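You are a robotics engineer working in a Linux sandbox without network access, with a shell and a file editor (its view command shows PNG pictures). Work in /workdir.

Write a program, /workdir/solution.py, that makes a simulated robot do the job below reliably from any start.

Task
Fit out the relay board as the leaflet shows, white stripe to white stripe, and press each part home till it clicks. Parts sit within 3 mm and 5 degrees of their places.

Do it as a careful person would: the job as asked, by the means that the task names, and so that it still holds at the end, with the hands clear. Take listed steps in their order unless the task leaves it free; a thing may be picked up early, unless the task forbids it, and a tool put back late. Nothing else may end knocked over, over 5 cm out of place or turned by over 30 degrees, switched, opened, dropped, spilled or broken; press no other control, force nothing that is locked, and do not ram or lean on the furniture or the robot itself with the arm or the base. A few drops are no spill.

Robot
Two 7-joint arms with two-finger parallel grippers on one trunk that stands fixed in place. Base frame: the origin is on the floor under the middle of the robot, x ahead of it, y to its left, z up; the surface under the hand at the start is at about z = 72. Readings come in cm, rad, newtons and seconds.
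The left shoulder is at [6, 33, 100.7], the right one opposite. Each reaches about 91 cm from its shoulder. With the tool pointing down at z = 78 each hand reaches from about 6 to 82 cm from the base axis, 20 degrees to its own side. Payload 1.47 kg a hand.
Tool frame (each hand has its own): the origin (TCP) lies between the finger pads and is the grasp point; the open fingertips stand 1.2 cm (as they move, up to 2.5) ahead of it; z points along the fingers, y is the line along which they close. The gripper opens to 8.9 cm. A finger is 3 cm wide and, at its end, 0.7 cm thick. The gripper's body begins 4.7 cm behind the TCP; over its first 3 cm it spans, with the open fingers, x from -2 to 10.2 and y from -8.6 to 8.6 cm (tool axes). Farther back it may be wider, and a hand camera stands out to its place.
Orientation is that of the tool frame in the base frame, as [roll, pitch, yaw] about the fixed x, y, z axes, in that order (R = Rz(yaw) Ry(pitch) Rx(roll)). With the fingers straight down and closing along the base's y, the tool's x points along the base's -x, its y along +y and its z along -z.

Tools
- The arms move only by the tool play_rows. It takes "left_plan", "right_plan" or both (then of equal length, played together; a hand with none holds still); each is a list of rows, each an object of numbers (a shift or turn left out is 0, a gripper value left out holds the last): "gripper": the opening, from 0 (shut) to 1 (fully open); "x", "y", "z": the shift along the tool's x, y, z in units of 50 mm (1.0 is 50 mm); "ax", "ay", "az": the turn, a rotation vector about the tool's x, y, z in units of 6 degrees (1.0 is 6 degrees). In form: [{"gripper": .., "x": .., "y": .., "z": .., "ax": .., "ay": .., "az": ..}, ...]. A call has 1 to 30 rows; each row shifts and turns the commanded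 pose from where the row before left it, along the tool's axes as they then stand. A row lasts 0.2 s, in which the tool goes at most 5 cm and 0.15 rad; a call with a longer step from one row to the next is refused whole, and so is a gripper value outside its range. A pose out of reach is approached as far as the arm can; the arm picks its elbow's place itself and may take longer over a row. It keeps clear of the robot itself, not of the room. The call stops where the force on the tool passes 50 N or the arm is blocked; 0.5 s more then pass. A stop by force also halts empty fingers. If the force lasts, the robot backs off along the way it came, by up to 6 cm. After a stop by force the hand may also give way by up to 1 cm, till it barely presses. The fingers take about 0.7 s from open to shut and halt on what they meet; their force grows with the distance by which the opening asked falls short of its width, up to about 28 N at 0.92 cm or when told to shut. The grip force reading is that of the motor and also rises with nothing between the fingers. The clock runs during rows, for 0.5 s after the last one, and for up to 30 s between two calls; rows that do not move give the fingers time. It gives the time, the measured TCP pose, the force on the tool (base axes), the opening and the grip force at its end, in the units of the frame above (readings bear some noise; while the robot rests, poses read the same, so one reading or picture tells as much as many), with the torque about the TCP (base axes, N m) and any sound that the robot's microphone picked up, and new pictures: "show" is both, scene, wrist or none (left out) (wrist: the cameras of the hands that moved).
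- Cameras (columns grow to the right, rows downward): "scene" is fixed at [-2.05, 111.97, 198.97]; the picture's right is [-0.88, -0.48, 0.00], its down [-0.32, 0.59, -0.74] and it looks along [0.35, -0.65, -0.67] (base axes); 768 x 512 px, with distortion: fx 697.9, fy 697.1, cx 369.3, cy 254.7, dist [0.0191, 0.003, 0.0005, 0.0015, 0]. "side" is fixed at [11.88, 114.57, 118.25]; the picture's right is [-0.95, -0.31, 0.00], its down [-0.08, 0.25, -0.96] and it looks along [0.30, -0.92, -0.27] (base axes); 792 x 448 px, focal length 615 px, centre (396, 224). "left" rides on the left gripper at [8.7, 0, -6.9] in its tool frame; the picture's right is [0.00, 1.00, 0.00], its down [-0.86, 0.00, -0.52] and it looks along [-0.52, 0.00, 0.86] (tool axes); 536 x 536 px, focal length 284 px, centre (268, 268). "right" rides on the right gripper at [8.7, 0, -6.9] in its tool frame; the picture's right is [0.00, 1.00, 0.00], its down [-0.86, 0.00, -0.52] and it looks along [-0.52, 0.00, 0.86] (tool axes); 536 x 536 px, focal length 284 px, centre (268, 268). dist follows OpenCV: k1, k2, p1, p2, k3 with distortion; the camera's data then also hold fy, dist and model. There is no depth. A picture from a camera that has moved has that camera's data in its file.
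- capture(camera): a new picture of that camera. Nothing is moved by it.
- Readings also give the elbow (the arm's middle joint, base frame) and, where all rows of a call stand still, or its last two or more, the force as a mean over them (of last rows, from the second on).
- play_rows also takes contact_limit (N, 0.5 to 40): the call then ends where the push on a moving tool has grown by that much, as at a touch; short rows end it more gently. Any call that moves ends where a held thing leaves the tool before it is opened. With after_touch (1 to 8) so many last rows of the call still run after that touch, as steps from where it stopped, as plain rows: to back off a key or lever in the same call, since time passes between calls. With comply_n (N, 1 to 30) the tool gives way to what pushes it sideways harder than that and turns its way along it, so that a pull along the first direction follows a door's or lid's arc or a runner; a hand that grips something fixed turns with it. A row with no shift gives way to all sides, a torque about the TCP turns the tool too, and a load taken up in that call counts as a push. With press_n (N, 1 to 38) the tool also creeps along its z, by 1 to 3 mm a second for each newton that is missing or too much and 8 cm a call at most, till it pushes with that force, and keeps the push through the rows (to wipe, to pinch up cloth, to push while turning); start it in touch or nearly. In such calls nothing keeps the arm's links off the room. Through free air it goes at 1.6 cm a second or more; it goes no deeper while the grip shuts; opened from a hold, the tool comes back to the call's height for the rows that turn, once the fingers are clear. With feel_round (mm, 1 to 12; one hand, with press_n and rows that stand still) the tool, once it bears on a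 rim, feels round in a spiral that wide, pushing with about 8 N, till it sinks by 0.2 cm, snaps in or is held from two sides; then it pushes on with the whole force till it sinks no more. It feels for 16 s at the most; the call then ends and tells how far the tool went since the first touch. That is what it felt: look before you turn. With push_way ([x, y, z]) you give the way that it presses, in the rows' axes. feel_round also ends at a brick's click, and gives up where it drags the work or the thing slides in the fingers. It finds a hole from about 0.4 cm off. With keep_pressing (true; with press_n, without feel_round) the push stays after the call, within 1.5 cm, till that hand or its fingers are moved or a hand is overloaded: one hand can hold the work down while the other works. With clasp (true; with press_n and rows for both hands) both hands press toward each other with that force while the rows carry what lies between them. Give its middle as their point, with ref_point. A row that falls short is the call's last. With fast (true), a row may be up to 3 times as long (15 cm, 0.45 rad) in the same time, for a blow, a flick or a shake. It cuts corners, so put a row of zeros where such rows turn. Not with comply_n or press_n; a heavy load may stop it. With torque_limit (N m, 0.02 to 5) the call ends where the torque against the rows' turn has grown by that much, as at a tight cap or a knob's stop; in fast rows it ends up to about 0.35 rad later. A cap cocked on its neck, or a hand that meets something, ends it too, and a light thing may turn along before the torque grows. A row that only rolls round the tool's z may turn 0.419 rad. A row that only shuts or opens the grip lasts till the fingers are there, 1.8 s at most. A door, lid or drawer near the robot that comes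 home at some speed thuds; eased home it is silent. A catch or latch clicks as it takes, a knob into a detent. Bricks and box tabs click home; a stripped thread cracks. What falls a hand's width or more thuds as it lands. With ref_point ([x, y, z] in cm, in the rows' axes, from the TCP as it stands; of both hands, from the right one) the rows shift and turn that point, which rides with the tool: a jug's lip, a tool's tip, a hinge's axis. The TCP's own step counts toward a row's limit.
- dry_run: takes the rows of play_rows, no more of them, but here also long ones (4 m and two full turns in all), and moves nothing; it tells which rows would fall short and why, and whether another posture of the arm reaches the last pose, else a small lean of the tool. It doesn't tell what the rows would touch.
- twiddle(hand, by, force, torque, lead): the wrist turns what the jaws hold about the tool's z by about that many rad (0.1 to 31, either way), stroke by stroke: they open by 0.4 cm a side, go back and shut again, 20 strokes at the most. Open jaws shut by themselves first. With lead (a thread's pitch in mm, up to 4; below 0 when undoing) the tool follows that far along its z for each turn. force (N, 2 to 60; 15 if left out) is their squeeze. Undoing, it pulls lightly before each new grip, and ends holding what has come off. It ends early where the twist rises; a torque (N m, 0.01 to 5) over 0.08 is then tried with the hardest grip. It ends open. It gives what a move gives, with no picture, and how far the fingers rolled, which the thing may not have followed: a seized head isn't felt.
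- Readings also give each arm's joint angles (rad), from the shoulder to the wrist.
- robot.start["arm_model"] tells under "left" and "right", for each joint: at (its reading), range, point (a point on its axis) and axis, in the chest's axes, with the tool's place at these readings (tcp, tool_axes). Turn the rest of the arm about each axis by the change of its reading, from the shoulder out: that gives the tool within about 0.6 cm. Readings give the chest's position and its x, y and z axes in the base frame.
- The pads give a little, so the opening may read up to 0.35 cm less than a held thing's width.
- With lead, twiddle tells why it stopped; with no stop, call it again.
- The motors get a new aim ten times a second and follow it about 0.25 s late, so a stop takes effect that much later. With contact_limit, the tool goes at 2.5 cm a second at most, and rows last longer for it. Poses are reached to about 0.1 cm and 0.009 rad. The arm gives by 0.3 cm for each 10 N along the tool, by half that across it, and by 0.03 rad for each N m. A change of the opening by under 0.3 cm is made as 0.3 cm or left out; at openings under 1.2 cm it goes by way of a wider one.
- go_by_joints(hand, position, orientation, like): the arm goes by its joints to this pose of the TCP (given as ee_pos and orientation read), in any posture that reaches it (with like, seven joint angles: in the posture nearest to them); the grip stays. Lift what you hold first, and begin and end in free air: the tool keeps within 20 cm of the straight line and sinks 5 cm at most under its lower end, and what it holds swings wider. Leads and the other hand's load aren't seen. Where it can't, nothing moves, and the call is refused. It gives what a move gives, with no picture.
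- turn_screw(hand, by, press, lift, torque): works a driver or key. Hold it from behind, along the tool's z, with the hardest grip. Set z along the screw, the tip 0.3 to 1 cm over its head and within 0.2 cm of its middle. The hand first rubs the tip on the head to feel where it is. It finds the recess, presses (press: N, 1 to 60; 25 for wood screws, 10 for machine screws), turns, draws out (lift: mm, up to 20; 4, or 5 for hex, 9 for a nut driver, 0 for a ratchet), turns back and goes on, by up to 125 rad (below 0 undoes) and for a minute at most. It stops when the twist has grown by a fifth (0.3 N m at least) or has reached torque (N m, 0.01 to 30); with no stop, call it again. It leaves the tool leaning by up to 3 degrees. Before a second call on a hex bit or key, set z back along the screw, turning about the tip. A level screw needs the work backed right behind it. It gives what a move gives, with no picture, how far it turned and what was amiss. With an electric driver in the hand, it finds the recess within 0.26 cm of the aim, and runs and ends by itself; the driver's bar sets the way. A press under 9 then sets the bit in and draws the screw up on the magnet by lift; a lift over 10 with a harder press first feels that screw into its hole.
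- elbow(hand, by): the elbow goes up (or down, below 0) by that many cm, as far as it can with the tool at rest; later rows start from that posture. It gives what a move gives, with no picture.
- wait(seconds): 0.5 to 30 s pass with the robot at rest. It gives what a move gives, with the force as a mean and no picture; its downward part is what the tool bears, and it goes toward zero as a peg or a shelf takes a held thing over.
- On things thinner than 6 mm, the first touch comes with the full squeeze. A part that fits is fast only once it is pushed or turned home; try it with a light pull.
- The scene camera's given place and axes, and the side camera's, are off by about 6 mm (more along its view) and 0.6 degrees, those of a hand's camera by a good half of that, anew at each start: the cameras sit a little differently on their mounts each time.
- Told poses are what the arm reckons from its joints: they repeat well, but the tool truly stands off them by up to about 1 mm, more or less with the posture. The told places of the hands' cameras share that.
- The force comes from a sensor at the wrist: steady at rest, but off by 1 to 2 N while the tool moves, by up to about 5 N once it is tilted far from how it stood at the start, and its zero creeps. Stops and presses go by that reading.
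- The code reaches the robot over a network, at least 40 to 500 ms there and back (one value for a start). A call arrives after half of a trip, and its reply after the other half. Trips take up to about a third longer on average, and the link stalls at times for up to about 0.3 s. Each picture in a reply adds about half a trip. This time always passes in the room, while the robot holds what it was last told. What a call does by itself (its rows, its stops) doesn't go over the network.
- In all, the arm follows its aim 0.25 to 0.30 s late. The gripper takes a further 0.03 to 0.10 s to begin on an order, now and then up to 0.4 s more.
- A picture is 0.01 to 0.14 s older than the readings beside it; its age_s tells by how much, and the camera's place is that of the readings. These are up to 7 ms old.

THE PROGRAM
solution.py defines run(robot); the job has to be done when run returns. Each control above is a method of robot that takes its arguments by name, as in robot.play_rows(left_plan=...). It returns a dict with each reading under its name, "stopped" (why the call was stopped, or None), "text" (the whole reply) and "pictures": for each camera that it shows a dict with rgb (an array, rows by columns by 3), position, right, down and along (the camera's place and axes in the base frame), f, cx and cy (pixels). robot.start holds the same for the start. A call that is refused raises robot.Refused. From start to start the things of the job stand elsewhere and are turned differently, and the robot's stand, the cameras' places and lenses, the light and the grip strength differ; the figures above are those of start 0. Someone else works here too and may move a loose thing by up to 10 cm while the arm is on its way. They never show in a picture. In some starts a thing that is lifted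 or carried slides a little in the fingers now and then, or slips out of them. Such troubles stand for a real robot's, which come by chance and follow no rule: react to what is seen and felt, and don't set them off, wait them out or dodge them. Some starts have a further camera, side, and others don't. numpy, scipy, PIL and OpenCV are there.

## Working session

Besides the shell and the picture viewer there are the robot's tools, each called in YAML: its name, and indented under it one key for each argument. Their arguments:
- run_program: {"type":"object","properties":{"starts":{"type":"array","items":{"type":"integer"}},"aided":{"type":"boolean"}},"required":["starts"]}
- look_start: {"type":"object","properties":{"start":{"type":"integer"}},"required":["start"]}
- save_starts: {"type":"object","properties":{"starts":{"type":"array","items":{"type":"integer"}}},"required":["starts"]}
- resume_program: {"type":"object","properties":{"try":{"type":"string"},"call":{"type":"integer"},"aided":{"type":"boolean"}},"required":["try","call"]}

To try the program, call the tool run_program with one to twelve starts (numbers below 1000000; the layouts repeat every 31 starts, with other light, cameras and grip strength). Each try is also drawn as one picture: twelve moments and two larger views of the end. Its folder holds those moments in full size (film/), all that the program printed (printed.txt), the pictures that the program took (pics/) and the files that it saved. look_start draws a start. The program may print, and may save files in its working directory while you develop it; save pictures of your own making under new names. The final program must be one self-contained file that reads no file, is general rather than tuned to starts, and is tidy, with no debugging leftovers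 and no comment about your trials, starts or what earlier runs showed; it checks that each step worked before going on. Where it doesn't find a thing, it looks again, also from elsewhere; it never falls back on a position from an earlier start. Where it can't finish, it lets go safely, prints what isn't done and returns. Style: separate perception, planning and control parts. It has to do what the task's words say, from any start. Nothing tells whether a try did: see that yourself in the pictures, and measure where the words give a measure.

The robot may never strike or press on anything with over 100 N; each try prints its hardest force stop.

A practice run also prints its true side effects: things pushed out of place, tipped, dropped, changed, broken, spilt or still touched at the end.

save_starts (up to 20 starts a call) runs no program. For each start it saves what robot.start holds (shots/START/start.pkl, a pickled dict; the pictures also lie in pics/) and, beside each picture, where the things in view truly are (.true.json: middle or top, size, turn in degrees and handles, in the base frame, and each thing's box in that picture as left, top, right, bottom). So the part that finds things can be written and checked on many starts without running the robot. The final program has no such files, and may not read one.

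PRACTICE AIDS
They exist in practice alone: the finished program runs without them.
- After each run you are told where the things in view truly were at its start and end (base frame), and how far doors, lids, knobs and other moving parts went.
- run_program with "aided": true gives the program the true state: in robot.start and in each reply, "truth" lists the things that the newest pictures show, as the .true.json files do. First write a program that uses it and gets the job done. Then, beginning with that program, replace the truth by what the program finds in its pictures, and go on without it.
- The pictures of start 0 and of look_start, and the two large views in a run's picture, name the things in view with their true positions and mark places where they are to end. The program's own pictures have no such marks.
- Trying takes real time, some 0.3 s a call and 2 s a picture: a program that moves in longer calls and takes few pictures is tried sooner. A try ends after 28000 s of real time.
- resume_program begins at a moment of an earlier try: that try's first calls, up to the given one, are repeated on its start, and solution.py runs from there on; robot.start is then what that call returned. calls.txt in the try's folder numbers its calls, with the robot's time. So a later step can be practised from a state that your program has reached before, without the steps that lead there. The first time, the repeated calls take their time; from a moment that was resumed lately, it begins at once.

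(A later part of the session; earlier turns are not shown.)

View /workdir/runs/037_start21708/film.png

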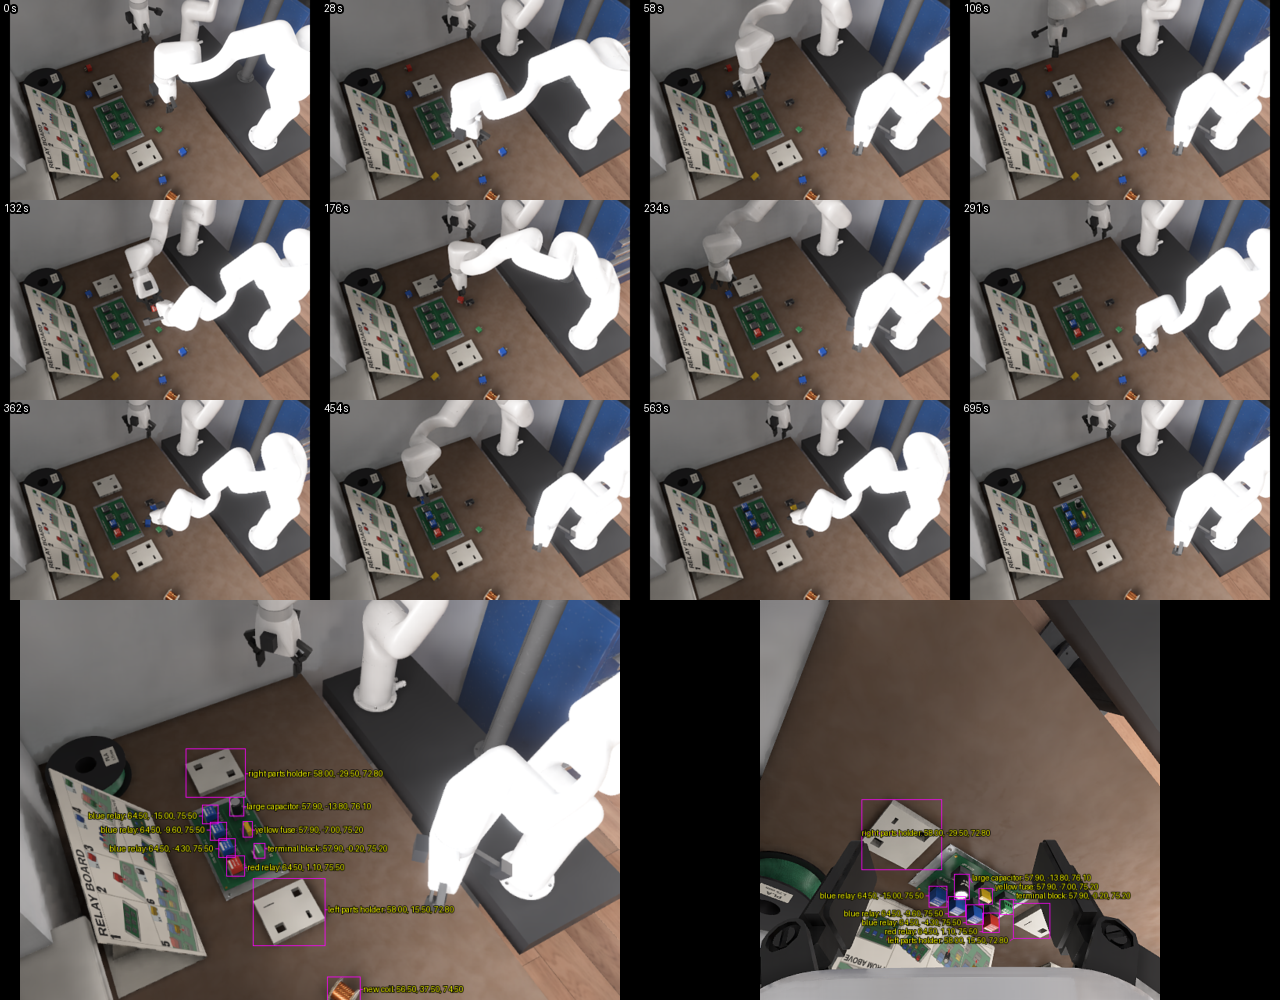

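run_program:
  starts: [21712,21713,21714,21716,21717,21718,21719,21720]
  aided: false

```text
start 21712: the program ran to its end; ended at 586 s after 285 calls; force stops 0; side effects: none; picture: runs/038_start21712/film.png
truly, at the start (base frame, cm): red relay middle [68.9, -15.2, 73.8], turned -69.0 degrees; blue relay middle [42.7, 19.9, 73.4], turned -91.0 degrees; blue relay middle [43.8, 6.1, 73.4], turned -114.0 degrees; blue relay middle [56.4, 2.6, 73.4], turned 75.0 degrees; terminal block middle [50.3, 19.1, 72.7], turned -9.0 degrees; yellow fuse middle [51.0, 13.3, 72.5], turned -32.0 degrees; large capacitor middle [50.1, -6.8, 73.5], turned 94.0 degrees; left parts holder middle [63.0, 20.5, 72.8], turned -90.0 degrees; right parts holder middle [63.0, -24.5, 72.8], turned -90.0 degrees; new coil middle [61.5, 42.5, 74.5], turned -65.0 degrees; leaflet middle [87.2, 2.5, 85.3], turned -87.0 degrees; filament spool middle [92.5, -37.5, 75.2], turned -90.0 degrees
truly, at the end (base frame, cm): red relay middle [69.6, 6.1, 75.5], turned -90.0 degrees; blue relay middle [69.5, -10.1, 75.5], turned -90.0 degrees; blue relay middle [69.5, -4.7, 75.5], turned -90.0 degrees; blue relay middle [69.5, 0.7, 75.5], turned -90.0 degrees; terminal block middle [62.9, 4.8, 75.2], turned -90.0 degrees; yellow fuse middle [62.9, -2.0, 75.2], turned 90.0 degrees; large capacitor middle [62.9, -8.8, 76.1], turned -90.0 degrees; new coil middle [61.5, 42.5, 74.5], turned -65.0 degrees; right parts holder middle [63.0, -24.5, 72.8], turned -90.0 degrees; left parts holder middle [63.0, 20.5, 72.8], turned -90.0 degrees; star knob middle [61.2, 65.0, 80.3], turned -90.0 degrees
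All parts are pressed home.

start 21713: the program ran to its end; ended at 639 s after 313 calls; force stops 0; side effects: none; picture: runs/038_start21713/film.png
truly, at the start (base frame, cm): red relay middle [43.6, -28.2, 73.4], turned 71.0 degrees; blue relay middle [67.6, 17.7, 73.4], turned 76.0 degrees; blue relay middle [44.7, 21.9, 73.4], turned -31.0 degrees; blue relay middle [69.6, -34.1, 73.4], turned -130.0 degrees; terminal block middle [40.6, 7.4, 72.7], turned -77.0 degrees; yellow fuse middle [74.0, 2.6, 72.5], turned -126.0 degrees; large capacitor middle [47.0, -7.4, 73.5], turned -107.0 degrees; right parts holder middle [58.0, -34.5, 72.8], turned -90.0 degrees; left parts holder middle [58.0, 10.5, 72.8], turned -90.0 degrees; new coil middle [56.5, 32.5, 74.5], turned -65.0 degrees; leaflet middle [86.9, -4.4, 85.3], turned -90.0 degrees
truly, at the end (base frame, cm): red relay middle [64.5, -3.9, 75.5], turned -90.0 degrees; blue relay middle [64.5, -14.7, 75.5], turned -90.0 degrees; blue relay middle [64.5, -20.0, 75.5], turned -90.0 degrees; blue relay middle [64.5, -9.3, 75.5], turned -90.0 degrees; terminal block middle [57.9, -5.2, 75.2], turned -90.0 degrees; yellow fuse middle [57.9, -12.0, 75.2], turned -90.0 degrees; large capacitor middle [57.9, -18.8, 76.1], turned -90.0 degrees; new coil middle [56.5, 32.5, 74.5], turned -65.0 degrees; right parts holder middle [58.0, -34.5, 72.8], turned -90.0 degrees; star knob middle [56.2, 55.0, 80.3], turned -90.0 degrees; coil clamp middle [61.5, 55.0, 79.9], turned -90.0 degrees; burnt coil middle [61.5, 55.0, 76.1], turned -90.0 degrees; left parts holder middle [58.0, 10.5, 72.8], turned -90.0 degrees; star knob middle [66.8, 55.0, 80.3], turned -90.0 degrees
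FUSE: the fuse slipped out of the left hand
All parts are pressed home.

start 21714: the program ran to its end; ended at 542 s after 281 calls; force stops 0; side effects: none; picture: runs/038_start21714/film.png
truly, at the start (base frame, cm): red relay middle [72.3, -36.9, 73.4], turned 171.0 degrees; blue relay middle [45.9, 25.9, 73.4], turned -124.0 degrees; blue relay middle [70.8, 9.7, 73.4], turned -72.0 degrees; blue relay middle [73.6, -29.8, 73.4], turned -164.0 degrees; terminal block middle [43.3, 9.4, 72.7], turned 104.0 degrees; yellow fuse middle [59.9, 26.1, 72.5], turned -2.0 degrees; large capacitor middle [41.8, -12.8, 73.5], turned -173.0 degrees; left parts holder middle [58.0, 15.5, 72.8], turned -90.0 degrees; right parts holder middle [58.0, -29.5, 72.8], turned -90.0 degrees; new coil middle [56.5, 37.5, 74.5], turned -65.0 degrees
truly, at the end (base frame, cm): red relay middle [64.5, 1.1, 75.5], turned -90.0 degrees; blue relay middle [64.5, -15.0, 75.5], turned -90.0 degrees; blue relay middle [64.5, -9.7, 75.5], turned -91.0 degrees; blue relay middle [64.5, -4.3, 75.5], turned -90.0 degrees; terminal block middle [57.9, -0.2, 75.2], turned -90.0 degrees; yellow fuse middle [57.9, -7.0, 75.2], turned 90.0 degrees; large capacitor middle [57.9, -13.8, 76.1], turned -90.0 degrees; new coil middle [56.5, 37.5, 74.5], turned -65.0 degrees; right parts holder middle [58.0, -29.5, 72.8], turned -90.0 degrees; left parts holder middle [58.0, 15.5, 72.8], turned -90.0 degrees; star knob middle [56.2, 60.0, 80.3], turned -90.0 degrees; coil clamp middle [61.5, 60.0, 79.9], turned -90.0 degrees; burnt coil middle [61.5, 60.0, 76.1], turned -90.0 degrees; star knob middle [66.8, 60.0, 80.3], turned -90.0 degrees
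All parts are pressed home.

start 21716: the program ran to its end; ended at 628 s after 295 calls; force stops 0; side effects: none; picture: runs/038_start21716/film.png
truly, at the start (base frame, cm): red relay middle [36.9, -10.1, 73.4], turned 80.0 degrees; blue relay middle [47.0, 3.5, 73.4], turned 3.0 degrees; blue relay middle [68.2, 14.9, 73.4], turned 157.0 degrees; blue relay middle [58.6, -39.3, 73.4], turned -149.0 degrees; terminal block middle [34.8, 5.7, 72.7], turned -168.0 degrees; yellow fuse middle [52.1, -6.4, 72.7], turned -155.0 degrees; large capacitor middle [37.3, -27.6, 73.5], turned -118.0 degrees; left parts holder middle [58.0, 15.5, 72.8], turned -90.0 degrees; new coil middle [56.5, 37.5, 74.5], turned -65.0 degrees; right parts holder middle [58.0, -29.5, 72.8], turned -90.0 degrees
truly, at the end (base frame, cm): red relay middle [64.5, 1.1, 75.5], turned -90.0 degrees; blue relay middle [64.5, -9.7, 75.5], turned -90.0 degrees; blue relay middle [64.5, -4.3, 75.5], turned -90.0 degrees; blue relay middle [64.5, -15.1, 75.5], turned -90.0 degrees; terminal block middle [57.9, -0.2, 75.2], turned -90.0 degrees; yellow fuse middle [57.9, -6.9, 75.2], turned 90.0 degrees; large capacitor middle [57.9, -13.8, 76.1], turned -90.0 degrees; new coil middle [56.5, 37.5, 74.5], turned -65.0 degrees; right parts holder middle [58.0, -29.5, 72.8], turned -90.0 degrees; left parts holder middle [58.0, 15.5, 72.8], turned -90.0 degrees; star knob middle [56.2, 60.0, 80.3], turned -90.0 degrees; coil clamp middle [61.5, 60.0, 79.9], turned -90.0 degrees; burnt coil middle [61.5, 60.0, 76.1], turned -90.0 degrees; star knob middle [66.8, 60.0, 80.3], turned -90.0 degrees
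All parts are pressed home.

start 21717: the program ran to its end; ended at 590 s after 279 calls; force stops 0; side effects: none; picture: runs/038_start21717/film.png
truly, at the start (base frame, cm): red relay middle [76.8, -18.6, 73.4], turned -15.0 degrees; blue relay middle [70.5, 25.3, 73.4], turned 85.0 degrees; blue relay middle [46.6, 3.5, 73.4], turned -114.0 degrees; blue relay middle [72.6, -27.9, 73.4], turned 166.0 degrees; terminal block middle [46.2, 12.1, 72.7], turned 109.0 degrees; yellow fuse middle [49.0, -8.7, 72.5], turned -105.0 degrees; large capacitor middle [47.8, -15.3, 73.5], turned -106.0 degrees; left parts holder middle [58.0, 20.5, 72.8], turned -90.0 degrees; right parts holder middle [58.0, -24.5, 72.8], turned -90.0 degrees; new coil middle [56.5, 42.5, 74.5], turned -65.0 degrees
truly, at the end (base frame, cm): red relay middle [64.5, 6.1, 75.5], turned -90.0 degrees; blue relay middle [64.5, -10.1, 75.5], turned -90.0 degrees; blue relay middle [64.5, 0.8, 75.5], turned -90.0 degrees; blue relay middle [64.5, -4.7, 75.5], turned -90.0 degrees; terminal block middle [57.9, 4.8, 75.2], turned -90.0 degrees; yellow fuse middle [57.9, -2.0, 75.2], turned -90.0 degrees; large capacitor middle [57.9, -8.8, 76.1], turned -90.0 degrees; new coil middle [56.5, 42.5, 74.5], turned -65.0 degrees; right parts holder middle [58.0, -24.5, 72.8], turned -90.0 degrees; left parts holder middle [58.0, 20.5, 72.8], turned -90.0 degrees
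All parts are pressed home.

start 21718: the program ran to its end; ended at 538 s after 285 calls; force stops 0; side effects: none; picture: runs/038_start21718/film.png
truly, at the start (base frame, cm): red relay middle [59.8, -15.3, 73.8], turned -123.0 degrees; blue relay middle [40.1, 11.7, 73.4], turned 132.0 degrees; blue relay middle [46.5, 4.5, 73.4], turned -175.0 degrees; blue relay middle [62.9, -35.6, 73.4], turned 154.0 degrees; terminal block middle [48.0, -5.7, 72.7], turned -145.0 degrees; yellow fuse middle [60.4, 10.6, 73.0], turned -177.0 degrees; large capacitor middle [46.2, -25.5, 73.5], turned -53.0 degrees; right parts holder middle [58.0, -24.5, 72.8], turned -90.0 degrees; left parts holder middle [58.0, 20.5, 72.8], turned -90.0 degrees; new coil middle [56.5, 42.5, 74.5], turned -65.0 degrees
truly, at the end (base frame, cm): red relay middle [64.6, 6.1, 75.5], turned -90.0 degrees; blue relay middle [64.5, -4.7, 75.5], turned -90.0 degrees; blue relay middle [64.5, 0.7, 75.5], turned -90.0 degrees; blue relay middle [64.5, -10.1, 75.5], turned -90.0 degrees; terminal block middle [57.9, 4.8, 75.2], turned -90.0 degrees; yellow fuse middle [57.9, -1.9, 75.2], turned -90.0 degrees; large capacitor middle [57.9, -8.8, 76.1], turned -90.0 degrees; new coil middle [56.5, 42.5, 74.5], turned -65.0 degrees; right parts holder middle [58.0, -24.5, 72.8], turned -90.0 degrees; left parts holder middle [58.0, 20.5, 72.8], turned -90.0 degrees; star knob middle [56.2, 65.0, 80.3], turned -90.0 degrees; coil clamp middle [61.5, 65.0, 79.9], turned -90.0 degrees
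All parts are pressed home.

start 21719: the program ran to its end; ended at 641 s after 303 calls; force stops 0; side effects: none; picture: runs/038_start21719/film.png
truly, at the start (base frame, cm): red relay middle [46.9, -29.7, 73.4], turned -26.0 degrees; blue relay middle [46.1, 8.2, 73.4], turned -71.0 degrees; blue relay middle [61.0, -20.3, 73.9], turned -90.0 degrees; blue relay middle [72.2, -27.6, 73.4], turned -5.0 degrees; terminal block middle [52.2, -3.4, 73.0], turned -155.0 degrees; yellow fuse middle [38.0, 12.3, 72.5], turned 81.0 degrees; large capacitor middle [41.2, -1.9, 73.5], turned -94.0 degrees; left parts holder middle [58.0, 15.5, 72.8], turned -90.0 degrees; right parts holder middle [58.0, -29.5, 72.8], turned -90.0 degrees; new coil middle [56.5, 37.5, 74.5], turned -65.0 degrees
truly, at the end (base frame, cm): red relay middle [64.5, 1.1, 75.5], turned -90.0 degrees; blue relay middle [64.5, -9.7, 75.5], turned -90.0 degrees; blue relay middle [64.5, -15.1, 75.5], turned -90.0 degrees; blue relay middle [64.5, -4.2, 75.5], turned -90.0 degrees; terminal block middle [57.9, -0.2, 75.2], turned -90.0 degrees; yellow fuse middle [57.9, -7.0, 75.2], turned -90.0 degrees; large capacitor middle [57.9, -13.8, 76.1], turned -90.0 degrees; new coil middle [56.5, 37.5, 74.5], turned -65.0 degrees; right parts holder middle [58.0, -29.5, 72.8], turned -90.0 degrees; left parts holder middle [58.0, 15.5, 72.8], turned -90.0 degrees; star knob middle [56.2, 60.0, 80.3], turned -90.0 degrees; coil clamp middle [61.5, 60.0, 79.9], turned -90.0 degrees; burnt coil middle [61.5, 60.0, 76.1], turned -90.0 degrees; star knob middle [66.8, 60.0, 80.3], turned -90.0 degrees
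All parts are pressed home.

start 21720: the program ran to its end; ended at 657 s after 297 calls; force stops 0; side effects: none; picture: runs/038_start21720/film.png
truly, at the start (base frame, cm): red relay middle [42.7, -45.0, 73.4], turned 180.0 degrees; blue relay middle [70.6, 9.0, 73.4], turned -60.0 degrees; blue relay middle [70.8, -3.0, 73.6], turned -3.0 degrees; blue relay middle [59.2, -25.3, 73.9], turned -90.0 degrees; terminal block middle [39.4, -11.4, 72.7], turned 179.0 degrees; yellow fuse middle [45.5, -21.8, 72.5], turned 17.0 degrees; large capacitor middle [44.6, -37.0, 73.5], turned -107.0 degrees; star knob middle [56.2, 55.0, 80.3], turned -90.0 degrees; coil clamp middle [61.5, 55.0, 79.9], turned -90.0 degrees; star knob middle [66.8, 55.0, 80.3], turned -90.0 degrees; burnt coil middle [61.5, 55.0, 76.1], turned -90.0 degrees; new coil middle [56.5, 32.5, 74.5], turned -65.0 degrees; right parts holder middle [58.0, -34.5, 72.8], turned -90.0 degrees
truly, at the end (base frame, cm): red relay middle [64.5, -3.9, 75.5], turned -90.0 degrees; blue relay middle [64.5, -14.7, 75.5], turned -90.0 degrees; blue relay middle [64.5, -9.3, 75.5], turned -90.0 degrees; blue relay middle [64.5, -20.1, 75.5], turned -90.0 degrees; terminal block middle [57.9, -5.2, 75.2], turned -90.0 degrees; yellow fuse middle [57.9, -12.0, 75.2], turned 90.0 degrees; large capacitor middle [57.9, -18.8, 76.1], turned -91.0 degrees; new coil middle [56.5, 32.5, 74.5], turned -65.0 degrees; right parts holder middle [58.0, -34.5, 72.8], turned -90.0 degrees; star knob middle [56.2, 55.0, 80.3], turned -90.0 degrees; coil clamp middle [61.5, 55.0, 79.9], turned -90.0 degrees; burnt coil middle [61.5, 55.0, 76.1], turned -90.0 degrees; left parts holder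 middle [58.0, 10.5, 72.8], turned -90.0 degrees; star knob middle [66.8, 55.0, 80.3], turned -90.0 degrees
All parts are pressed home.
```

run_program:
  starts: [21721,21722,21723,21724,21725,21726,21727,21728]
  aided: false

```text
start 21721: the program ran to its end; ended at 637 s after 301 calls; force stops 0; side effects: none; picture: runs/039_start21721/film.png
truly, at the start (base frame, cm): red relay middle [72.4, -20.7, 73.8], turned -93.0 degrees; blue relay middle [51.4, 1.9, 73.4], turned 78.0 degrees; blue relay middle [48.2, -9.3, 73.4], turned 53.0 degrees; blue relay middle [52.8, -15.7, 73.4], turned 163.0 degrees; terminal block middle [73.2, 14.3, 72.7], turned 110.0 degrees; yellow fuse middle [51.4, 7.5, 72.5], turned -169.0 degrees; large capacitor middle [72.0, -43.2, 73.5], turned 119.0 degrees; left parts holder middle [63.0, 15.5, 72.8], turned -90.0 degrees; right parts holder middle [63.0, -29.5, 72.8], turned -90.0 degrees; new coil middle [61.5, 37.5, 74.5], turned -65.0 degrees
truly, at the end (base frame, cm): red relay middle [69.5, 1.1, 75.5], turned -90.0 degrees; blue relay middle [69.5, -9.6, 75.5], turned -90.0 degrees; blue relay middle [69.5, -15.0, 75.5], turned -90.0 degrees; blue relay middle [69.5, -4.2, 75.5], turned -90.0 degrees; terminal block middle [62.9, -0.2, 75.2], turned -90.0 degrees; yellow fuse middle [62.9, -7.0, 75.2], turned -90.0 degrees; large capacitor middle [62.9, -13.8, 76.1], turned -90.0 degrees; new coil middle [61.5, 37.5, 74.5], turned -65.0 degrees; right parts holder middle [63.0, -29.5, 72.8], turned -90.0 degrees; star knob middle [61.2, 60.0, 80.3], turned -90.0 degrees; left parts holder middle [63.0, 15.5, 72.8], turned -90.0 degrees; coil clamp middle [66.5, 60.0, 79.9],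 turned -90.0 degrees
COIL 3: the fingers missed the blue relay
COIL 3: the blue relay isn't where it was
All parts are pressed home.

start 21722: the program ran to its end; ended at 651 s after 295 calls; force stops 0; side effects: none; picture: runs/039_start21722/film.png
truly, at the start (base frame, cm): red relay middle [49.6, -26.7, 73.4], turned 155.0 degrees; blue relay middle [51.7, 8.6, 73.4], turned 131.0 degrees; blue relay middle [67.6, 28.6, 73.4], turned -169.0 degrees; blue relay middle [51.6, -13.4, 73.4], turned -45.0 degrees; terminal block middle [72.9, 7.8, 72.7], turned -151.0 degrees; yellow fuse middle [53.4, -6.8, 72.5], turned -96.0 degrees; large capacitor middle [74.2, -22.5, 73.5], turned 114.0 degrees; left parts holder middle [63.0, 15.5, 72.8], turned -90.0 degrees; new coil middle [61.5, 37.5, 74.5], turned -65.0 degrees; right parts holder middle [63.0, -29.5, 72.8], turned -90.0 degrees
truly, at the end (base frame, cm): red relay middle [69.6, 1.1, 75.5], turned -90.0 degrees; blue relay middle [69.5, -9.7, 75.5], turned -90.0 degrees; blue relay middle [69.5, -15.1, 75.5], turned -90.0 degrees; blue relay middle [69.5, -4.3, 75.5], turned -90.0 degrees; terminal block middle [62.9, -0.2, 75.2], turned -90.0 degrees; yellow fuse middle [62.9, -7.0, 75.2], turned 90.0 degrees; large capacitor middle [62.9, -13.9, 76.2], turned -91.0 degrees; new coil middle [61.5, 37.5, 74.5], turned -65.0 degrees; right parts holder middle [63.0, -29.5, 72.8], turned -90.0 degrees; star knob middle [61.2, 60.0, 80.3], turned -90.0 degrees; left parts holder middle [63.0, 15.5, 72.8], turned -90.0 degrees; coil clamp middle [66.5, 60.0, 79.9], turned -90.0 degrees
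All parts are pressed home.

start 21723: the program ran to its end; ended at 656 s after 279 calls; force stops 0; side effects: none; picture: runs/039_start21723/film.png
truly, at the start (base frame, cm): red relay middle [46.4, -24.1, 73.4], turned 0.0 degrees; blue relay middle [54.1, 27.5, 73.4], turned -146.0 degrees; blue relay middle [43.7, -17.5, 73.4], turned 91.0 degrees; blue relay middle [60.7, -39.6, 73.4], turned -54.0 degrees; terminal block middle [78.4, 21.4, 72.7], turned 26.0 degrees; yellow fuse middle [39.7, -7.5, 72.5], turned 60.0 degrees; large capacitor middle [46.4, -2.0, 73.5], turned -25.0 degrees; left parts holder middle [58.0, 15.5, 72.8], turned -90.0 degrees; new coil middle [56.5, 37.5, 74.5], turned -65.0 degrees; right parts holder middle [58.0, -29.5, 72.8], turned -90.0 degrees; star knob middle [66.8, 60.0, 80.3], turned -90.0 degrees; star knob middle [56.2, 60.0, 80.3], turned -90.0 degrees; coil clamp middle [61.5, 60.0, 79.9], turned -90.0 degrees; burnt coil middle [61.5, 60.0, 76.1], turned -90.0 degrees; leaflet middle [86.8, -9.7, 85.3], turned -91.0 degrees
truly, at the end (base frame, cm): red relay middle [64.5, 1.1, 75.5], turned -90.0 degrees; blue relay middle [64.5, -15.1, 75.5], turned -90.0 degrees; blue relay middle [64.5, -4.3, 75.5], turned -90.0 degrees; blue relay middle [64.5, -9.7, 75.5], turned -90.0 degrees; terminal block middle [57.9, -0.2, 75.2], turned -90.0 degrees; yellow fuse middle [57.9, -7.0, 75.2], turned 90.0 degrees; large capacitor middle [57.9, -13.8, 76.1], turned -90.0 degrees; new coil middle [56.5, 37.5, 74.5], turned -65.0 degrees; right parts holder middle [58.0, -29.5, 72.8], turned -90.0 degrees; left parts holder middle [58.0, 15.5, 72.8], turned -90.0 degrees; star knob middle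 [56.2, 60.0, 80.3], turned -90.0 degrees; coil clamp middle [61.5, 60.0, 79.9], turned -90.0 degrees; burnt coil middle [61.5, 60.0, 76.1], turned -90.0 degrees; star knob middle [66.8, 60.0, 80.3], turned -90.0 degrees
All parts are pressed home.

start 21724: the program ran to its end; ended at 591 s after 288 calls; force stops 0; side effects: none; picture: runs/039_start21724/film.png
truly, at the start (base frame, cm): red relay middle [70.6, -14.8, 73.9], turned -90.0 degrees; blue relay middle [56.4, -2.8, 73.4], turned 102.0 degrees; blue relay middle [57.2, 6.7, 73.6], turned 174.0 degrees; blue relay middle [73.3, -21.1, 73.4], turned -132.0 degrees; terminal block middle [48.3, 5.6, 72.7], turned 154.0 degrees; yellow fuse middle [60.5, 31.3, 72.5], turned 120.0 degrees; large capacitor middle [48.1, -2.3, 73.5], turned -46.0 degrees; right parts holder middle [63.0, -24.5, 72.8], turned -90.0 degrees; left parts holder middle [63.0, 20.5, 72.8], turned -90.0 degrees; new coil middle [61.5, 42.5, 74.5], turned -65.0 degrees
truly, at the end (base frame, cm): red relay middle [69.5, 6.1, 75.5], turned -90.0 degrees; blue relay middle [69.5, 0.7, 75.5], turned -90.0 degrees; blue relay middle [69.5, -4.7, 75.5], turned -90.0 degrees; blue relay middle [69.5, -10.1, 75.5], turned -90.0 degrees; terminal block middle [62.9, 4.8, 75.2], turned -90.0 degrees; yellow fuse middle [62.9, -2.0, 75.2], turned 90.0 degrees; large capacitor middle [62.9, -8.8, 76.1], turned -90.0 degrees; new coil middle [61.5, 42.5, 74.5], turned -65.0 degrees; right parts holder middle [63.0, -24.5, 72.8], turned -90.0 degrees; left parts holder middle [63.0, 20.5, 72.8], turned -90.0 degrees; star knob middle [61.2, 65.0, 80.3], turned -90.0 degrees
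All parts are pressed home.

start 21725: the program ran to its end; ended at 701 s after 308 calls; force stops 0; side effects: none; picture: runs/039_start21725/film.png
truly, at the start (base frame, cm): red relay middle [41.9, -23.0, 73.4], turned -172.0 degrees; blue relay middle [51.4, 9.4, 73.5], turned 161.0 degrees; blue relay middle [49.1, 35.6, 73.4], turned 179.0 degrees; blue relay middle [40.1, -3.3, 73.4], turned -118.0 degrees; terminal block middle [46.4, -15.2, 72.7], turned 145.0 degrees; yellow fuse middle [51.6, -7.3, 72.5], turned 6.0 degrees; large capacitor middle [49.6, -11.5, 73.5], turned 169.0 degrees; left parts holder middle [58.0, 20.5, 72.8], turned -90.0 degrees; new coil middle [56.5, 42.5, 74.5], turned -65.0 degrees; right parts holder middle [58.0, -24.5, 72.8], turned -90.0 degrees; leaflet middle [86.2, 7.8, 85.3], turned -88.0 degrees
truly, at the end (base frame, cm): red relay middle [64.5, 6.1, 75.5], turned -90.0 degrees; blue relay middle [64.5, 0.7, 75.5], turned -90.0 degrees; blue relay middle [64.5, -10.1, 75.5], turned -90.0 degrees; blue relay middle [64.5, -4.7, 75.5], turned -90.0 degrees; terminal block middle [57.9, 4.8, 75.2], turned -90.0 degrees; yellow fuse middle [57.9, -2.0, 75.2], turned 90.0 degrees; large capacitor middle [57.9, -8.8, 76.1], turned -90.0 degrees; new coil middle [56.5, 42.5, 74.5], turned -65.0 degrees; right parts holder middle [58.0, -24.5, 72.8], turned -90.0 degrees; left parts holder middle [58.0, 20.5, 72.8], turned -90.0 degrees; star knob middle [56.2, 65.0, 80.3], turned -90.0 degrees
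All parts are pressed home.

start 21726: the program ran to its end; ended at 633 s after 311 calls; force stops 0; side effects: none; picture: runs/039_start21726/film.png
truly, at the start (base frame, cm): red relay middle [73.1, -20.4, 73.4], turned 57.0 degrees; blue relay middle [76.1, 17.9, 73.4], turned -138.0 degrees; blue relay middle [39.6, 18.7, 73.4], turned -125.0 degrees; blue relay middle [58.0, -8.7, 73.8], turned -178.0 degrees; terminal block middle [50.9, 11.2, 72.7], turned 54.0 degrees; yellow fuse middle [72.2, 11.8, 72.8], turned 117.0 degrees; large capacitor middle [38.8, -15.2, 73.5], turned 14.0 degrees; left parts holder middle [63.0, 20.5, 72.8], turned -90.0 degrees; right parts holder middle [63.0, -24.5, 72.8], turned -90.0 degrees; new coil middle [61.5, 42.5, 74.5], turned -65.0 degrees
truly, at the end (base frame, cm): red relay middle [69.6, 6.1, 75.5], turned -90.0 degrees; blue relay middle [69.5, -4.7, 75.5], turned -90.0 degrees; blue relay middle [69.5, -10.1, 75.5], turned -90.0 degrees; blue relay middle [69.6, 0.7, 75.5], turned -90.0 degrees; terminal block middle [62.9, 4.8, 75.2], turned -90.0 degrees; yellow fuse middle [62.9, -2.0, 75.2], turned -90.0 degrees; large capacitor middle [62.9, -8.8, 76.1], turned -90.0 degrees; new coil middle [61.5, 42.5, 74.5], turned -65.0 degrees; right parts holder middle [63.0, -24.5, 72.8], turned -90.0 degrees; left parts holder middle [63.0, 20.5, 72.8], turned -90.0 degrees; star knob middle [61.2, 65.0, 80.3], turned -90.0 degrees
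COIL 2: the blue relay has moved
All parts are pressed home.

start 21727: the program ran to its end; ended at 823 s after 359 calls; force stops 0; side effects: none; picture: runs/039_start21727/film.png
truly, at the start (base frame, cm): red relay middle [59.6, -37.6, 73.4], turned 37.0 degrees; blue relay middle [69.4, 22.1, 73.4], turned -93.0 degrees; blue relay middle [52.3, 7.3, 73.6], turned -179.0 degrees; blue relay middle [45.6, 5.8, 73.4], turned 92.0 degrees; terminal block middle [58.1, 12.1, 73.0], turned 59.0 degrees; yellow fuse middle [68.4, 15.1, 72.5], turned 119.0 degrees; large capacitor middle [49.2, -10.0, 73.5], turned -79.0 degrees; left parts holder middle [58.0, 20.5, 72.8], turned -90.0 degrees; right parts holder middle [58.0, -24.5, 72.8], turned -90.0 degrees; new coil middle [56.5, 42.5, 74.5], turned -65.0 degrees
truly, at the end (base frame, cm): red relay middle [64.5, 6.1, 75.5], turned -90.0 degrees; blue relay middle [64.5, 0.8, 75.5], turned -90.0 degrees; blue relay middle [64.5, -10.0, 75.5], turned -90.0 degrees; blue relay middle [64.5, -4.7, 75.5], turned -90.0 degrees; terminal block middle [57.9, 4.8, 75.2], turned -90.0 degrees; yellow fuse middle [57.9, -2.0, 75.2], turned 90.0 degrees; large capacitor middle [57.9, -8.8, 76.1], turned -90.0 degrees; new coil middle [56.5, 42.5, 74.5], turned -65.0 degrees; right parts holder middle [58.0, -24.5, 72.8], turned -90.0 degrees; left parts holder middle [58.0, 20.5, 72.8], turned -90.0 degrees
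24 V IN: the fingers missed the terminal block
24 V IN: the terminal block slipped out of the left hand
4700 uF: the capacitor slipped out of the right hand
All parts are pressed home.

start 21728: the program ran to its end; ended at 698 s after 316 calls; force stops 0; side effects: none; picture: runs/039_start21728/film.png
truly, at the start (base frame, cm): red relay middle [48.9, -6.5, 73.4], turned -8.0 degrees; blue relay middle [49.2, 16.4, 73.4], turned -176.0 degrees; blue relay middle [54.8, 1.1, 73.4], turned 117.0 degrees; blue relay middle [53.8, -13.5, 73.4], turned 30.0 degrees; terminal block middle [73.5, 20.1, 72.7], turned 64.0 degrees; yellow fuse middle [75.0, 11.6, 72.8], turned 129.0 degrees; large capacitor middle [61.7, -17.0, 73.6], turned -115.0 degrees; right parts holder middle [63.0, -24.5, 72.8], turned -90.0 degrees; left parts holder middle [63.0, 20.5, 72.8], turned -90.0 degrees; new coil middle [61.5, 42.5, 74.5], turned -65.0 degrees
truly, at the end (base frame, cm): red relay middle [69.5, 6.1, 75.5], turned -90.0 degrees; blue relay middle [69.5, -10.1, 75.5], turned -90.0 degrees; blue relay middle [69.5, 0.7, 75.5], turned -90.0 degrees; blue relay middle [69.5, -4.7, 75.5], turned -90.0 degrees; terminal block middle [62.9, 4.8, 75.2], turned -90.0 degrees; yellow fuse middle [62.9, -2.0, 75.2], turned 90.0 degrees; large capacitor middle [62.9, -8.8, 76.1], turned -90.0 degrees; new coil middle [61.5, 42.5, 74.5], turned -65.0 degrees; right parts holder middle [63.0, -24.5, 72.8], turned -90.0 degrees; left parts holder middle [63.0, 20.5, 72.8], turned -90.0 degrees; star knob middle [61.2, 65.0, 80.3], turned -90.0 degrees
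All parts are pressed home.
```

run_program:
  starts: [21729,21730,21701,21703,21706,21709,21715]
  aided: false

```text
start 21729: the program ran to its end; ended at 604 s after 307 calls; force stops 0; side effects: none; picture: runs/040_start21729/film.png
truly, at the start (base frame, cm): red relay middle [50.8, -40.6, 73.4], turned -136.0 degrees; blue relay middle [35.0, -0.1, 73.4], turned -174.0 degrees; blue relay middle [67.8, 15.5, 73.4], turned 136.0 degrees; blue relay middle [43.5, -11.7, 73.4], turned -2.0 degrees; terminal block middle [58.0, 6.5, 73.1], turned 55.0 degrees; yellow fuse middle [46.6, 20.1, 72.5], turned 69.0 degrees; large capacitor middle [72.5, -35.2, 73.5], turned -70.0 degrees; left parts holder middle [58.0, 15.5, 72.8], turned -90.0 degrees; right parts holder middle [58.0, -29.5, 72.8], turned -90.0 degrees; new coil middle [56.5, 37.5, 74.5], turned -65.0 degrees; leaflet middle [82.9, -5.0, 85.3], turned -94.0 degrees
truly, at the end (base frame, cm): red relay middle [64.5, 1.1, 75.5], turned -90.0 degrees; blue relay middle [64.5, -15.1, 75.5], turned -90.0 degrees; blue relay middle [64.5, -9.7, 75.5], turned -90.0 degrees; blue relay middle [64.5, -4.3, 75.5], turned -90.0 degrees; terminal block middle [57.9, -0.2, 75.2], turned -90.0 degrees; yellow fuse middle [57.9, -7.0, 75.2], turned -90.0 degrees; large capacitor middle [57.9, -13.8, 76.1], turned -90.0 degrees; new coil middle [56.5, 37.5, 74.5], turned -65.0 degrees; right parts holder middle [58.0, -29.5, 72.8], turned -90.0 degrees; left parts holder middle [58.0, 15.5, 72.8], turned -90.0 degrees; coil clamp middle [61.5, 60.0, 79.9], turned -90.0 degrees; star knob middle [66.8, 60.0, 80.3], turned -90.0 degrees
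4700 uF: the capacitor isn't where it was
All parts are pressed home.

start 21730: the program ran to its end; ended at 683 s after 320 calls; force stops 0; side effects: none; picture: runs/040_start21730/film.png
truly, at the start (base frame, cm): red relay middle [52.6, -13.8, 73.8], turned 157.0 degrees; blue relay middle [46.9, -7.6, 73.4], turned 112.0 degrees; blue relay middle [70.4, -25.0, 73.7], turned 0.0 degrees; blue relay middle [46.4, -30.4, 73.4], turned 170.0 degrees; terminal block middle [71.3, 15.6, 72.7], turned -100.0 degrees; yellow fuse middle [50.1, 19.5, 72.5], turned -126.0 degrees; large capacitor middle [73.2, -11.2, 73.5], turned -4.0 degrees; left parts holder middle [58.0, 10.5, 72.8], turned -90.0 degrees; new coil middle [56.5, 32.5, 74.5], turned -65.0 degrees; right parts holder middle [58.0, -34.5, 72.8], turned -90.0 degrees; leaflet middle [85.2, -13.4, 85.3], turned -94.0 degrees
truly, at the end (base frame, cm): red relay middle [64.6, -3.9, 75.5], turned -90.0 degrees; blue relay middle [64.5, -9.2, 75.5], turned -90.0 degrees; blue relay middle [64.5, -14.7, 75.5], turned -90.0 degrees; blue relay middle [64.5, -20.1, 75.5], turned -90.0 degrees; terminal block middle [57.9, -5.2, 75.2], turned -90.0 degrees; yellow fuse middle [57.9, -11.9, 75.2], turned -90.0 degrees; large capacitor middle [57.9, -18.8, 76.1], turned -91.0 degrees; new coil middle [56.5, 32.5, 74.5], turned -65.0 degrees; right parts holder middle [58.0, -34.5, 72.8], turned -90.0 degrees; star knob middle [56.2, 55.0, 80.3], turned -90.0 degrees; coil clamp middle [61.5, 55.0, 79.9], turned -90.0 degrees; burnt coil middle [61.5, 55.0, 76.1], turned -90.0 degrees; left parts holder middle [58.0, 10.5, 72.8], turned -90.0 degrees; star knob middle [66.8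, 55.0, 80.3], turned -90.0 degrees
All parts are pressed home.

start 21701: the program ran to its end; ended at 647 s after 317 calls; force stops 0; side effects: none; picture: runs/040_start21701/film.png
truly, at the start (base frame, cm): red relay middle [68.9, -17.9, 73.4], turned -8.0 degrees; blue relay middle [65.2, 11.3, 73.9], turned 90.0 degrees; blue relay middle [70.2, 13.1, 73.5], turned 82.0 degrees; blue relay middle [63.8, -38.3, 73.4], turned 52.0 degrees; terminal block middle [45.9, -2.4, 72.7], turned 65.0 degrees; yellow fuse middle [70.6, 2.8, 72.8], turned 121.0 degrees; large capacitor middle [61.4, -17.3, 73.5], turned -84.0 degrees; right parts holder middle [58.0, -24.5, 72.8], turned -90.0 degrees; left parts holder middle [58.0, 20.5, 72.8], turned -90.0 degrees; new coil middle [56.5, 42.5, 74.5], turned -65.0 degrees; filament spool middle [87.5, -37.5, 75.2], turned -90.0 degrees
truly, at the end (base frame, cm): red relay middle [64.5, 6.1, 75.5], turned -90.0 degrees; blue relay middle [64.5, -10.1, 75.5], turned -90.0 degrees; blue relay middle [64.5, 0.7, 75.5], turned -90.0 degrees; blue relay middle [64.5, -4.7, 75.5], turned -90.0 degrees; terminal block middle [57.9, 4.8, 75.2], turned -90.0 degrees; yellow fuse middle [57.9, -2.0, 75.2], turned -90.0 degrees; large capacitor middle [57.9, -8.8, 76.1], turned -90.0 degrees; right parts holder middle [58.0, -24.5, 72.8], turned -90.0 degrees; left parts holder middle [58.0, 20.5, 72.8], turned -90.0 degrees
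All parts are pressed home.

start 21703: the program ran to its end; ended at 757 s after 331 calls; force stops 0; side effects: none; picture: runs/040_start21703/film.png
truly, at the start (base frame, cm): red relay middle [69.1, -22.0, 73.4], turned -85.0 degrees; blue relay middle [48.5, 2.3, 73.4], turned 161.0 degrees; blue relay middle [37.1, 19.3, 73.4], turned 126.0 degrees; blue relay middle [48.8, -10.3, 73.4], turned 148.0 degrees; terminal block middle [53.4, 11.6, 73.1], turned -79.0 degrees; yellow fuse middle [71.2, -7.7, 72.5], turned 166.0 degrees; large capacitor middle [63.6, -17.1, 73.5], turned -98.0 degrees; left parts holder middle [58.0, 20.5, 72.8], turned -90.0 degrees; right parts holder middle [58.0, -24.5, 72.8], turned -90.0 degrees; new coil middle [56.5, 42.5, 74.5], turned -65.0 degrees
truly, at the end (base frame, cm): red relay middle [64.5, 6.1, 75.5], turned -90.0 degrees; blue relay middle [64.5, 0.7, 75.5], turned -90.0 degrees; blue relay middle [64.5, -10.1, 75.5], turned -90.0 degrees; blue relay middle [64.5, -4.7, 75.5], turned -90.0 degrees; terminal block middle [57.9, 4.8, 75.2], turned -90.0 degrees; yellow fuse middle [57.9, -2.0, 75.2], turned 90.0 degrees; large capacitor middle [57.9, -8.8, 76.1], turned -90.0 degrees; new coil middle [56.5, 42.5, 74.5], turned -65.0 degrees; right parts holder middle [58.0, -24.5, 72.8], turned -90.0 degrees; left parts holder middle [58.0, 20.5, 72.8], turned -90.0 degrees
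All parts are pressed home.

start 21706: the program ran to its end; ended at 608 s after 293 calls; force stops 0; side effects: none; picture: runs/040_start21706/film.png
truly, at the start (base frame, cm): red relay middle [71.0, -21.9, 73.4], turned 19.0 degrees; blue relay middle [71.8, 13.1, 73.4], turned 121.0 degrees; blue relay middle [42.4, 4.2, 73.4], turned 9.0 degrees; blue relay middle [42.2, -15.7, 73.4], turned -74.0 degrees; terminal block middle [48.6, -0.8, 72.7], turned -26.0 degrees; yellow fuse middle [40.6, 20.2, 72.5], turned 126.0 degrees; large capacitor middle [56.9, -25.8, 73.9], turned -78.0 degrees; left parts holder middle [58.0, 10.5, 72.8], turned -90.0 degrees; right parts holder middle [58.0, -34.5, 72.8], turned -90.0 degrees; new coil middle [56.5, 32.5, 74.5], turned -65.0 degrees
truly, at the end (base frame, cm): red relay middle [64.5, -3.9, 75.5], turned -90.0 degrees; blue relay middle [64.5, -9.3, 75.5], turned -90.0 degrees; blue relay middle [64.5, -14.7, 75.5], turned -90.0 degrees; blue relay middle [64.5, -20.0, 75.5], turned -90.0 degrees; terminal block middle [57.9, -5.2, 75.2], turned -90.0 degrees; yellow fuse middle [57.9, -12.0, 75.2], turned -90.0 degrees; large capacitor middle [57.9, -18.8, 76.1], turned -91.0 degrees; new coil middle [56.5, 32.5, 74.5], turned -65.0 degrees; right parts holder middle [58.0, -34.5, 72.8], turned -90.0 degrees; star knob middle [56.2, 55.0, 80.3], turned -90.0 degrees; coil clamp middle [61.5, 55.0, 79.9], turned -90.0 degrees; burnt coil middle [61.5, 55.0, 76.1], turned -90.0 degrees; left parts holder middle [58.0, 10.5, 72.8], turned -90.0 degrees; star knob middle [66.8, 55.0, 80.3], turned -90.0 degrees
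COIL 1: the fingers missed the blue relay
COIL 3: the blue relay isn't where it was
All parts are pressed home.

start 21709: the program ran to its end; ended at 722 s after 307 calls; force stops 0; side effects: none; picture: runs/040_start21709/film.png
truly, at the start (base frame, cm): red relay middle [71.4, -38.6, 73.4], turned -158.0 degrees; blue relay middle [47.5, 11.1, 73.4], turned -121.0 degrees; blue relay middle [46.2, 32.5, 73.4], turned 109.0 degrees; blue relay middle [52.5, -3.5, 73.4], turned -168.0 degrees; terminal block middle [49.5, 2.2, 72.7], turned 172.0 degrees; yellow fuse middle [66.4, 10.6, 73.0], turned 179.0 degrees; large capacitor middle [70.3, -14.9, 73.9], turned -177.0 degrees; right parts holder middle [63.0, -24.5, 72.8], turned -90.0 degrees; left parts holder middle [63.0, 20.5, 72.8], turned -90.0 degrees; new coil middle [61.5, 42.5, 74.5], turned -65.0 degrees
truly, at the end (base frame, cm): red relay middle [69.5, 6.1, 75.5], turned -90.0 degrees; blue relay middle [69.5, -4.6, 75.5], turned -90.0 degrees; blue relay middle [69.5, -10.0, 75.5], turned -90.0 degrees; blue relay middle [69.5, 0.7, 75.5], turned -90.0 degrees; terminal block middle [62.9, 4.8, 75.2], turned -90.0 degrees; yellow fuse middle [62.9, -1.9, 75.2], turned 90.0 degrees; large capacitor middle [62.9, -8.8, 76.1], turned -90.0 degrees; new coil middle [61.5, 42.5, 74.5], turned -65.0 degrees; right parts holder middle [63.0, -24.5, 72.8], turned -90.0 degrees; left parts holder middle [63.0, 20.5, 72.8], turned -90.0 degrees; star knob middle [61.2, 65.0, 80.3], turned -90.0 degrees
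MAIN: there is no way to take the red relay
All parts are pressed home.

start 21715: the program ran to its end; ended at 675 s after 314 calls; force stops 0; side effects: none; picture: runs/040_start21715/film.png
truly, at the start (base frame, cm): red relay middle [54.7, -36.8, 73.4], turned -163.0 degrees; blue relay middle [50.3, 6.8, 73.4], turned 165.0 degrees; blue relay middle [56.9, 1.0, 73.4], turned 173.0 degrees; blue relay middle [53.1, -8.8, 73.4], turned -13.0 degrees; terminal block middle [53.2, 24.9, 72.7], turned 176.0 degrees; yellow fuse middle [75.7, 14.8, 72.5], turned -127.0 degrees; large capacitor middle [77.8, -17.0, 73.5], turned -39.0 degrees; left parts holder middle [63.0, 20.5, 72.8], turned -90.0 degrees; right parts holder middle [63.0, -24.5, 72.8], turned -90.0 degrees
truly, at the end (base frame, cm): red relay middle [69.5, 6.1, 75.5], turned -90.0 degrees; blue relay middle [69.5, -10.1, 75.5], turned -90.0 degrees; blue relay middle [69.5, -4.7, 75.5], turned -90.0 degrees; blue relay middle [69.5, 0.7, 75.5], turned -90.0 degrees; terminal block middle [62.9, 4.8, 75.2], turned -90.0 degrees; yellow fuse middle [62.9, -2.0, 75.2], turned 90.0 degrees; large capacitor middle [62.9, -8.8, 76.1], turned -90.0 degrees; new coil middle [61.5, 42.5, 74.5], turned -65.0 degrees; right parts holder middle [63.0, -24.5, 72.8], turned -90.0 degrees; left parts holder middle [63.0, 20.5, 72.8], turned -90.0 degrees; star knob middle [61.2, 65.0, 80.3], turned -90.0 degrees
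COIL 3: the fingers missed the blue relay
COIL 3: the blue relay isn't where it was
All parts are pressed home.
```

```bash
cd /workdir; for d in runs/03[789]_* runs/040_*; do cmp -s $d/solution.py solution.py || echo DIFFERENT $d; done; cat runs/03[789]_*/printed.txt runs/040_*/printed.txt | sed 's/^[^:]*: //; s/the \(red relay\|blue relay\|fuse\|capacitor\|terminal block\)/PART/; s/left\|right/X/' | sort | uniq -c; grep -l slipped runs/03[789]_*/printed.txt runs/040_*/printed.txt | wc -l; ls runs/040_start21715/pics | tail -8; python - <<'E'
import glob,cv2,numpy as np,os
runs=sorted(glob.glob('/workdir/runs/039_start2172[678]'))+sorted(glob.glob('/workdir/runs/040_*'))
tiles=[]
for r in runs:
    ps=sorted(glob.glob(r+'/pics/*left*.png')+glob.glob(r+'/pics/*left*.jpg'))
    im=cv2.imread(ps[-2])
    im=cv2.resize(im[90:400,110:430],(400,388),interpolation=cv2.INTER_CUBIC)
    cv2.putText(im,r[-5:],(5,20),0,0.6,(0,255,255),2); tiles.append(im)
while len(tiles)%4: tiles.append(tiles[0]*0)
cv2.imwrite('/workdir/dev/ends.png',np.vstack([np.hstack(tiles[i:i+4]) for i in range(0,len(tiles),4)]))
E
```

```text
     31 All parts are pressed home.
      1 PART has moved
      5 PART isn't where it was
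      6 PART slipped out of the X hand
      5 the fingers missed PART
      1 there is no way to take PART
4
347_left.json
347_left.png
349_left.json
349_left.png
353_right.json
353_right.png
356_right.json
356_right.png
```

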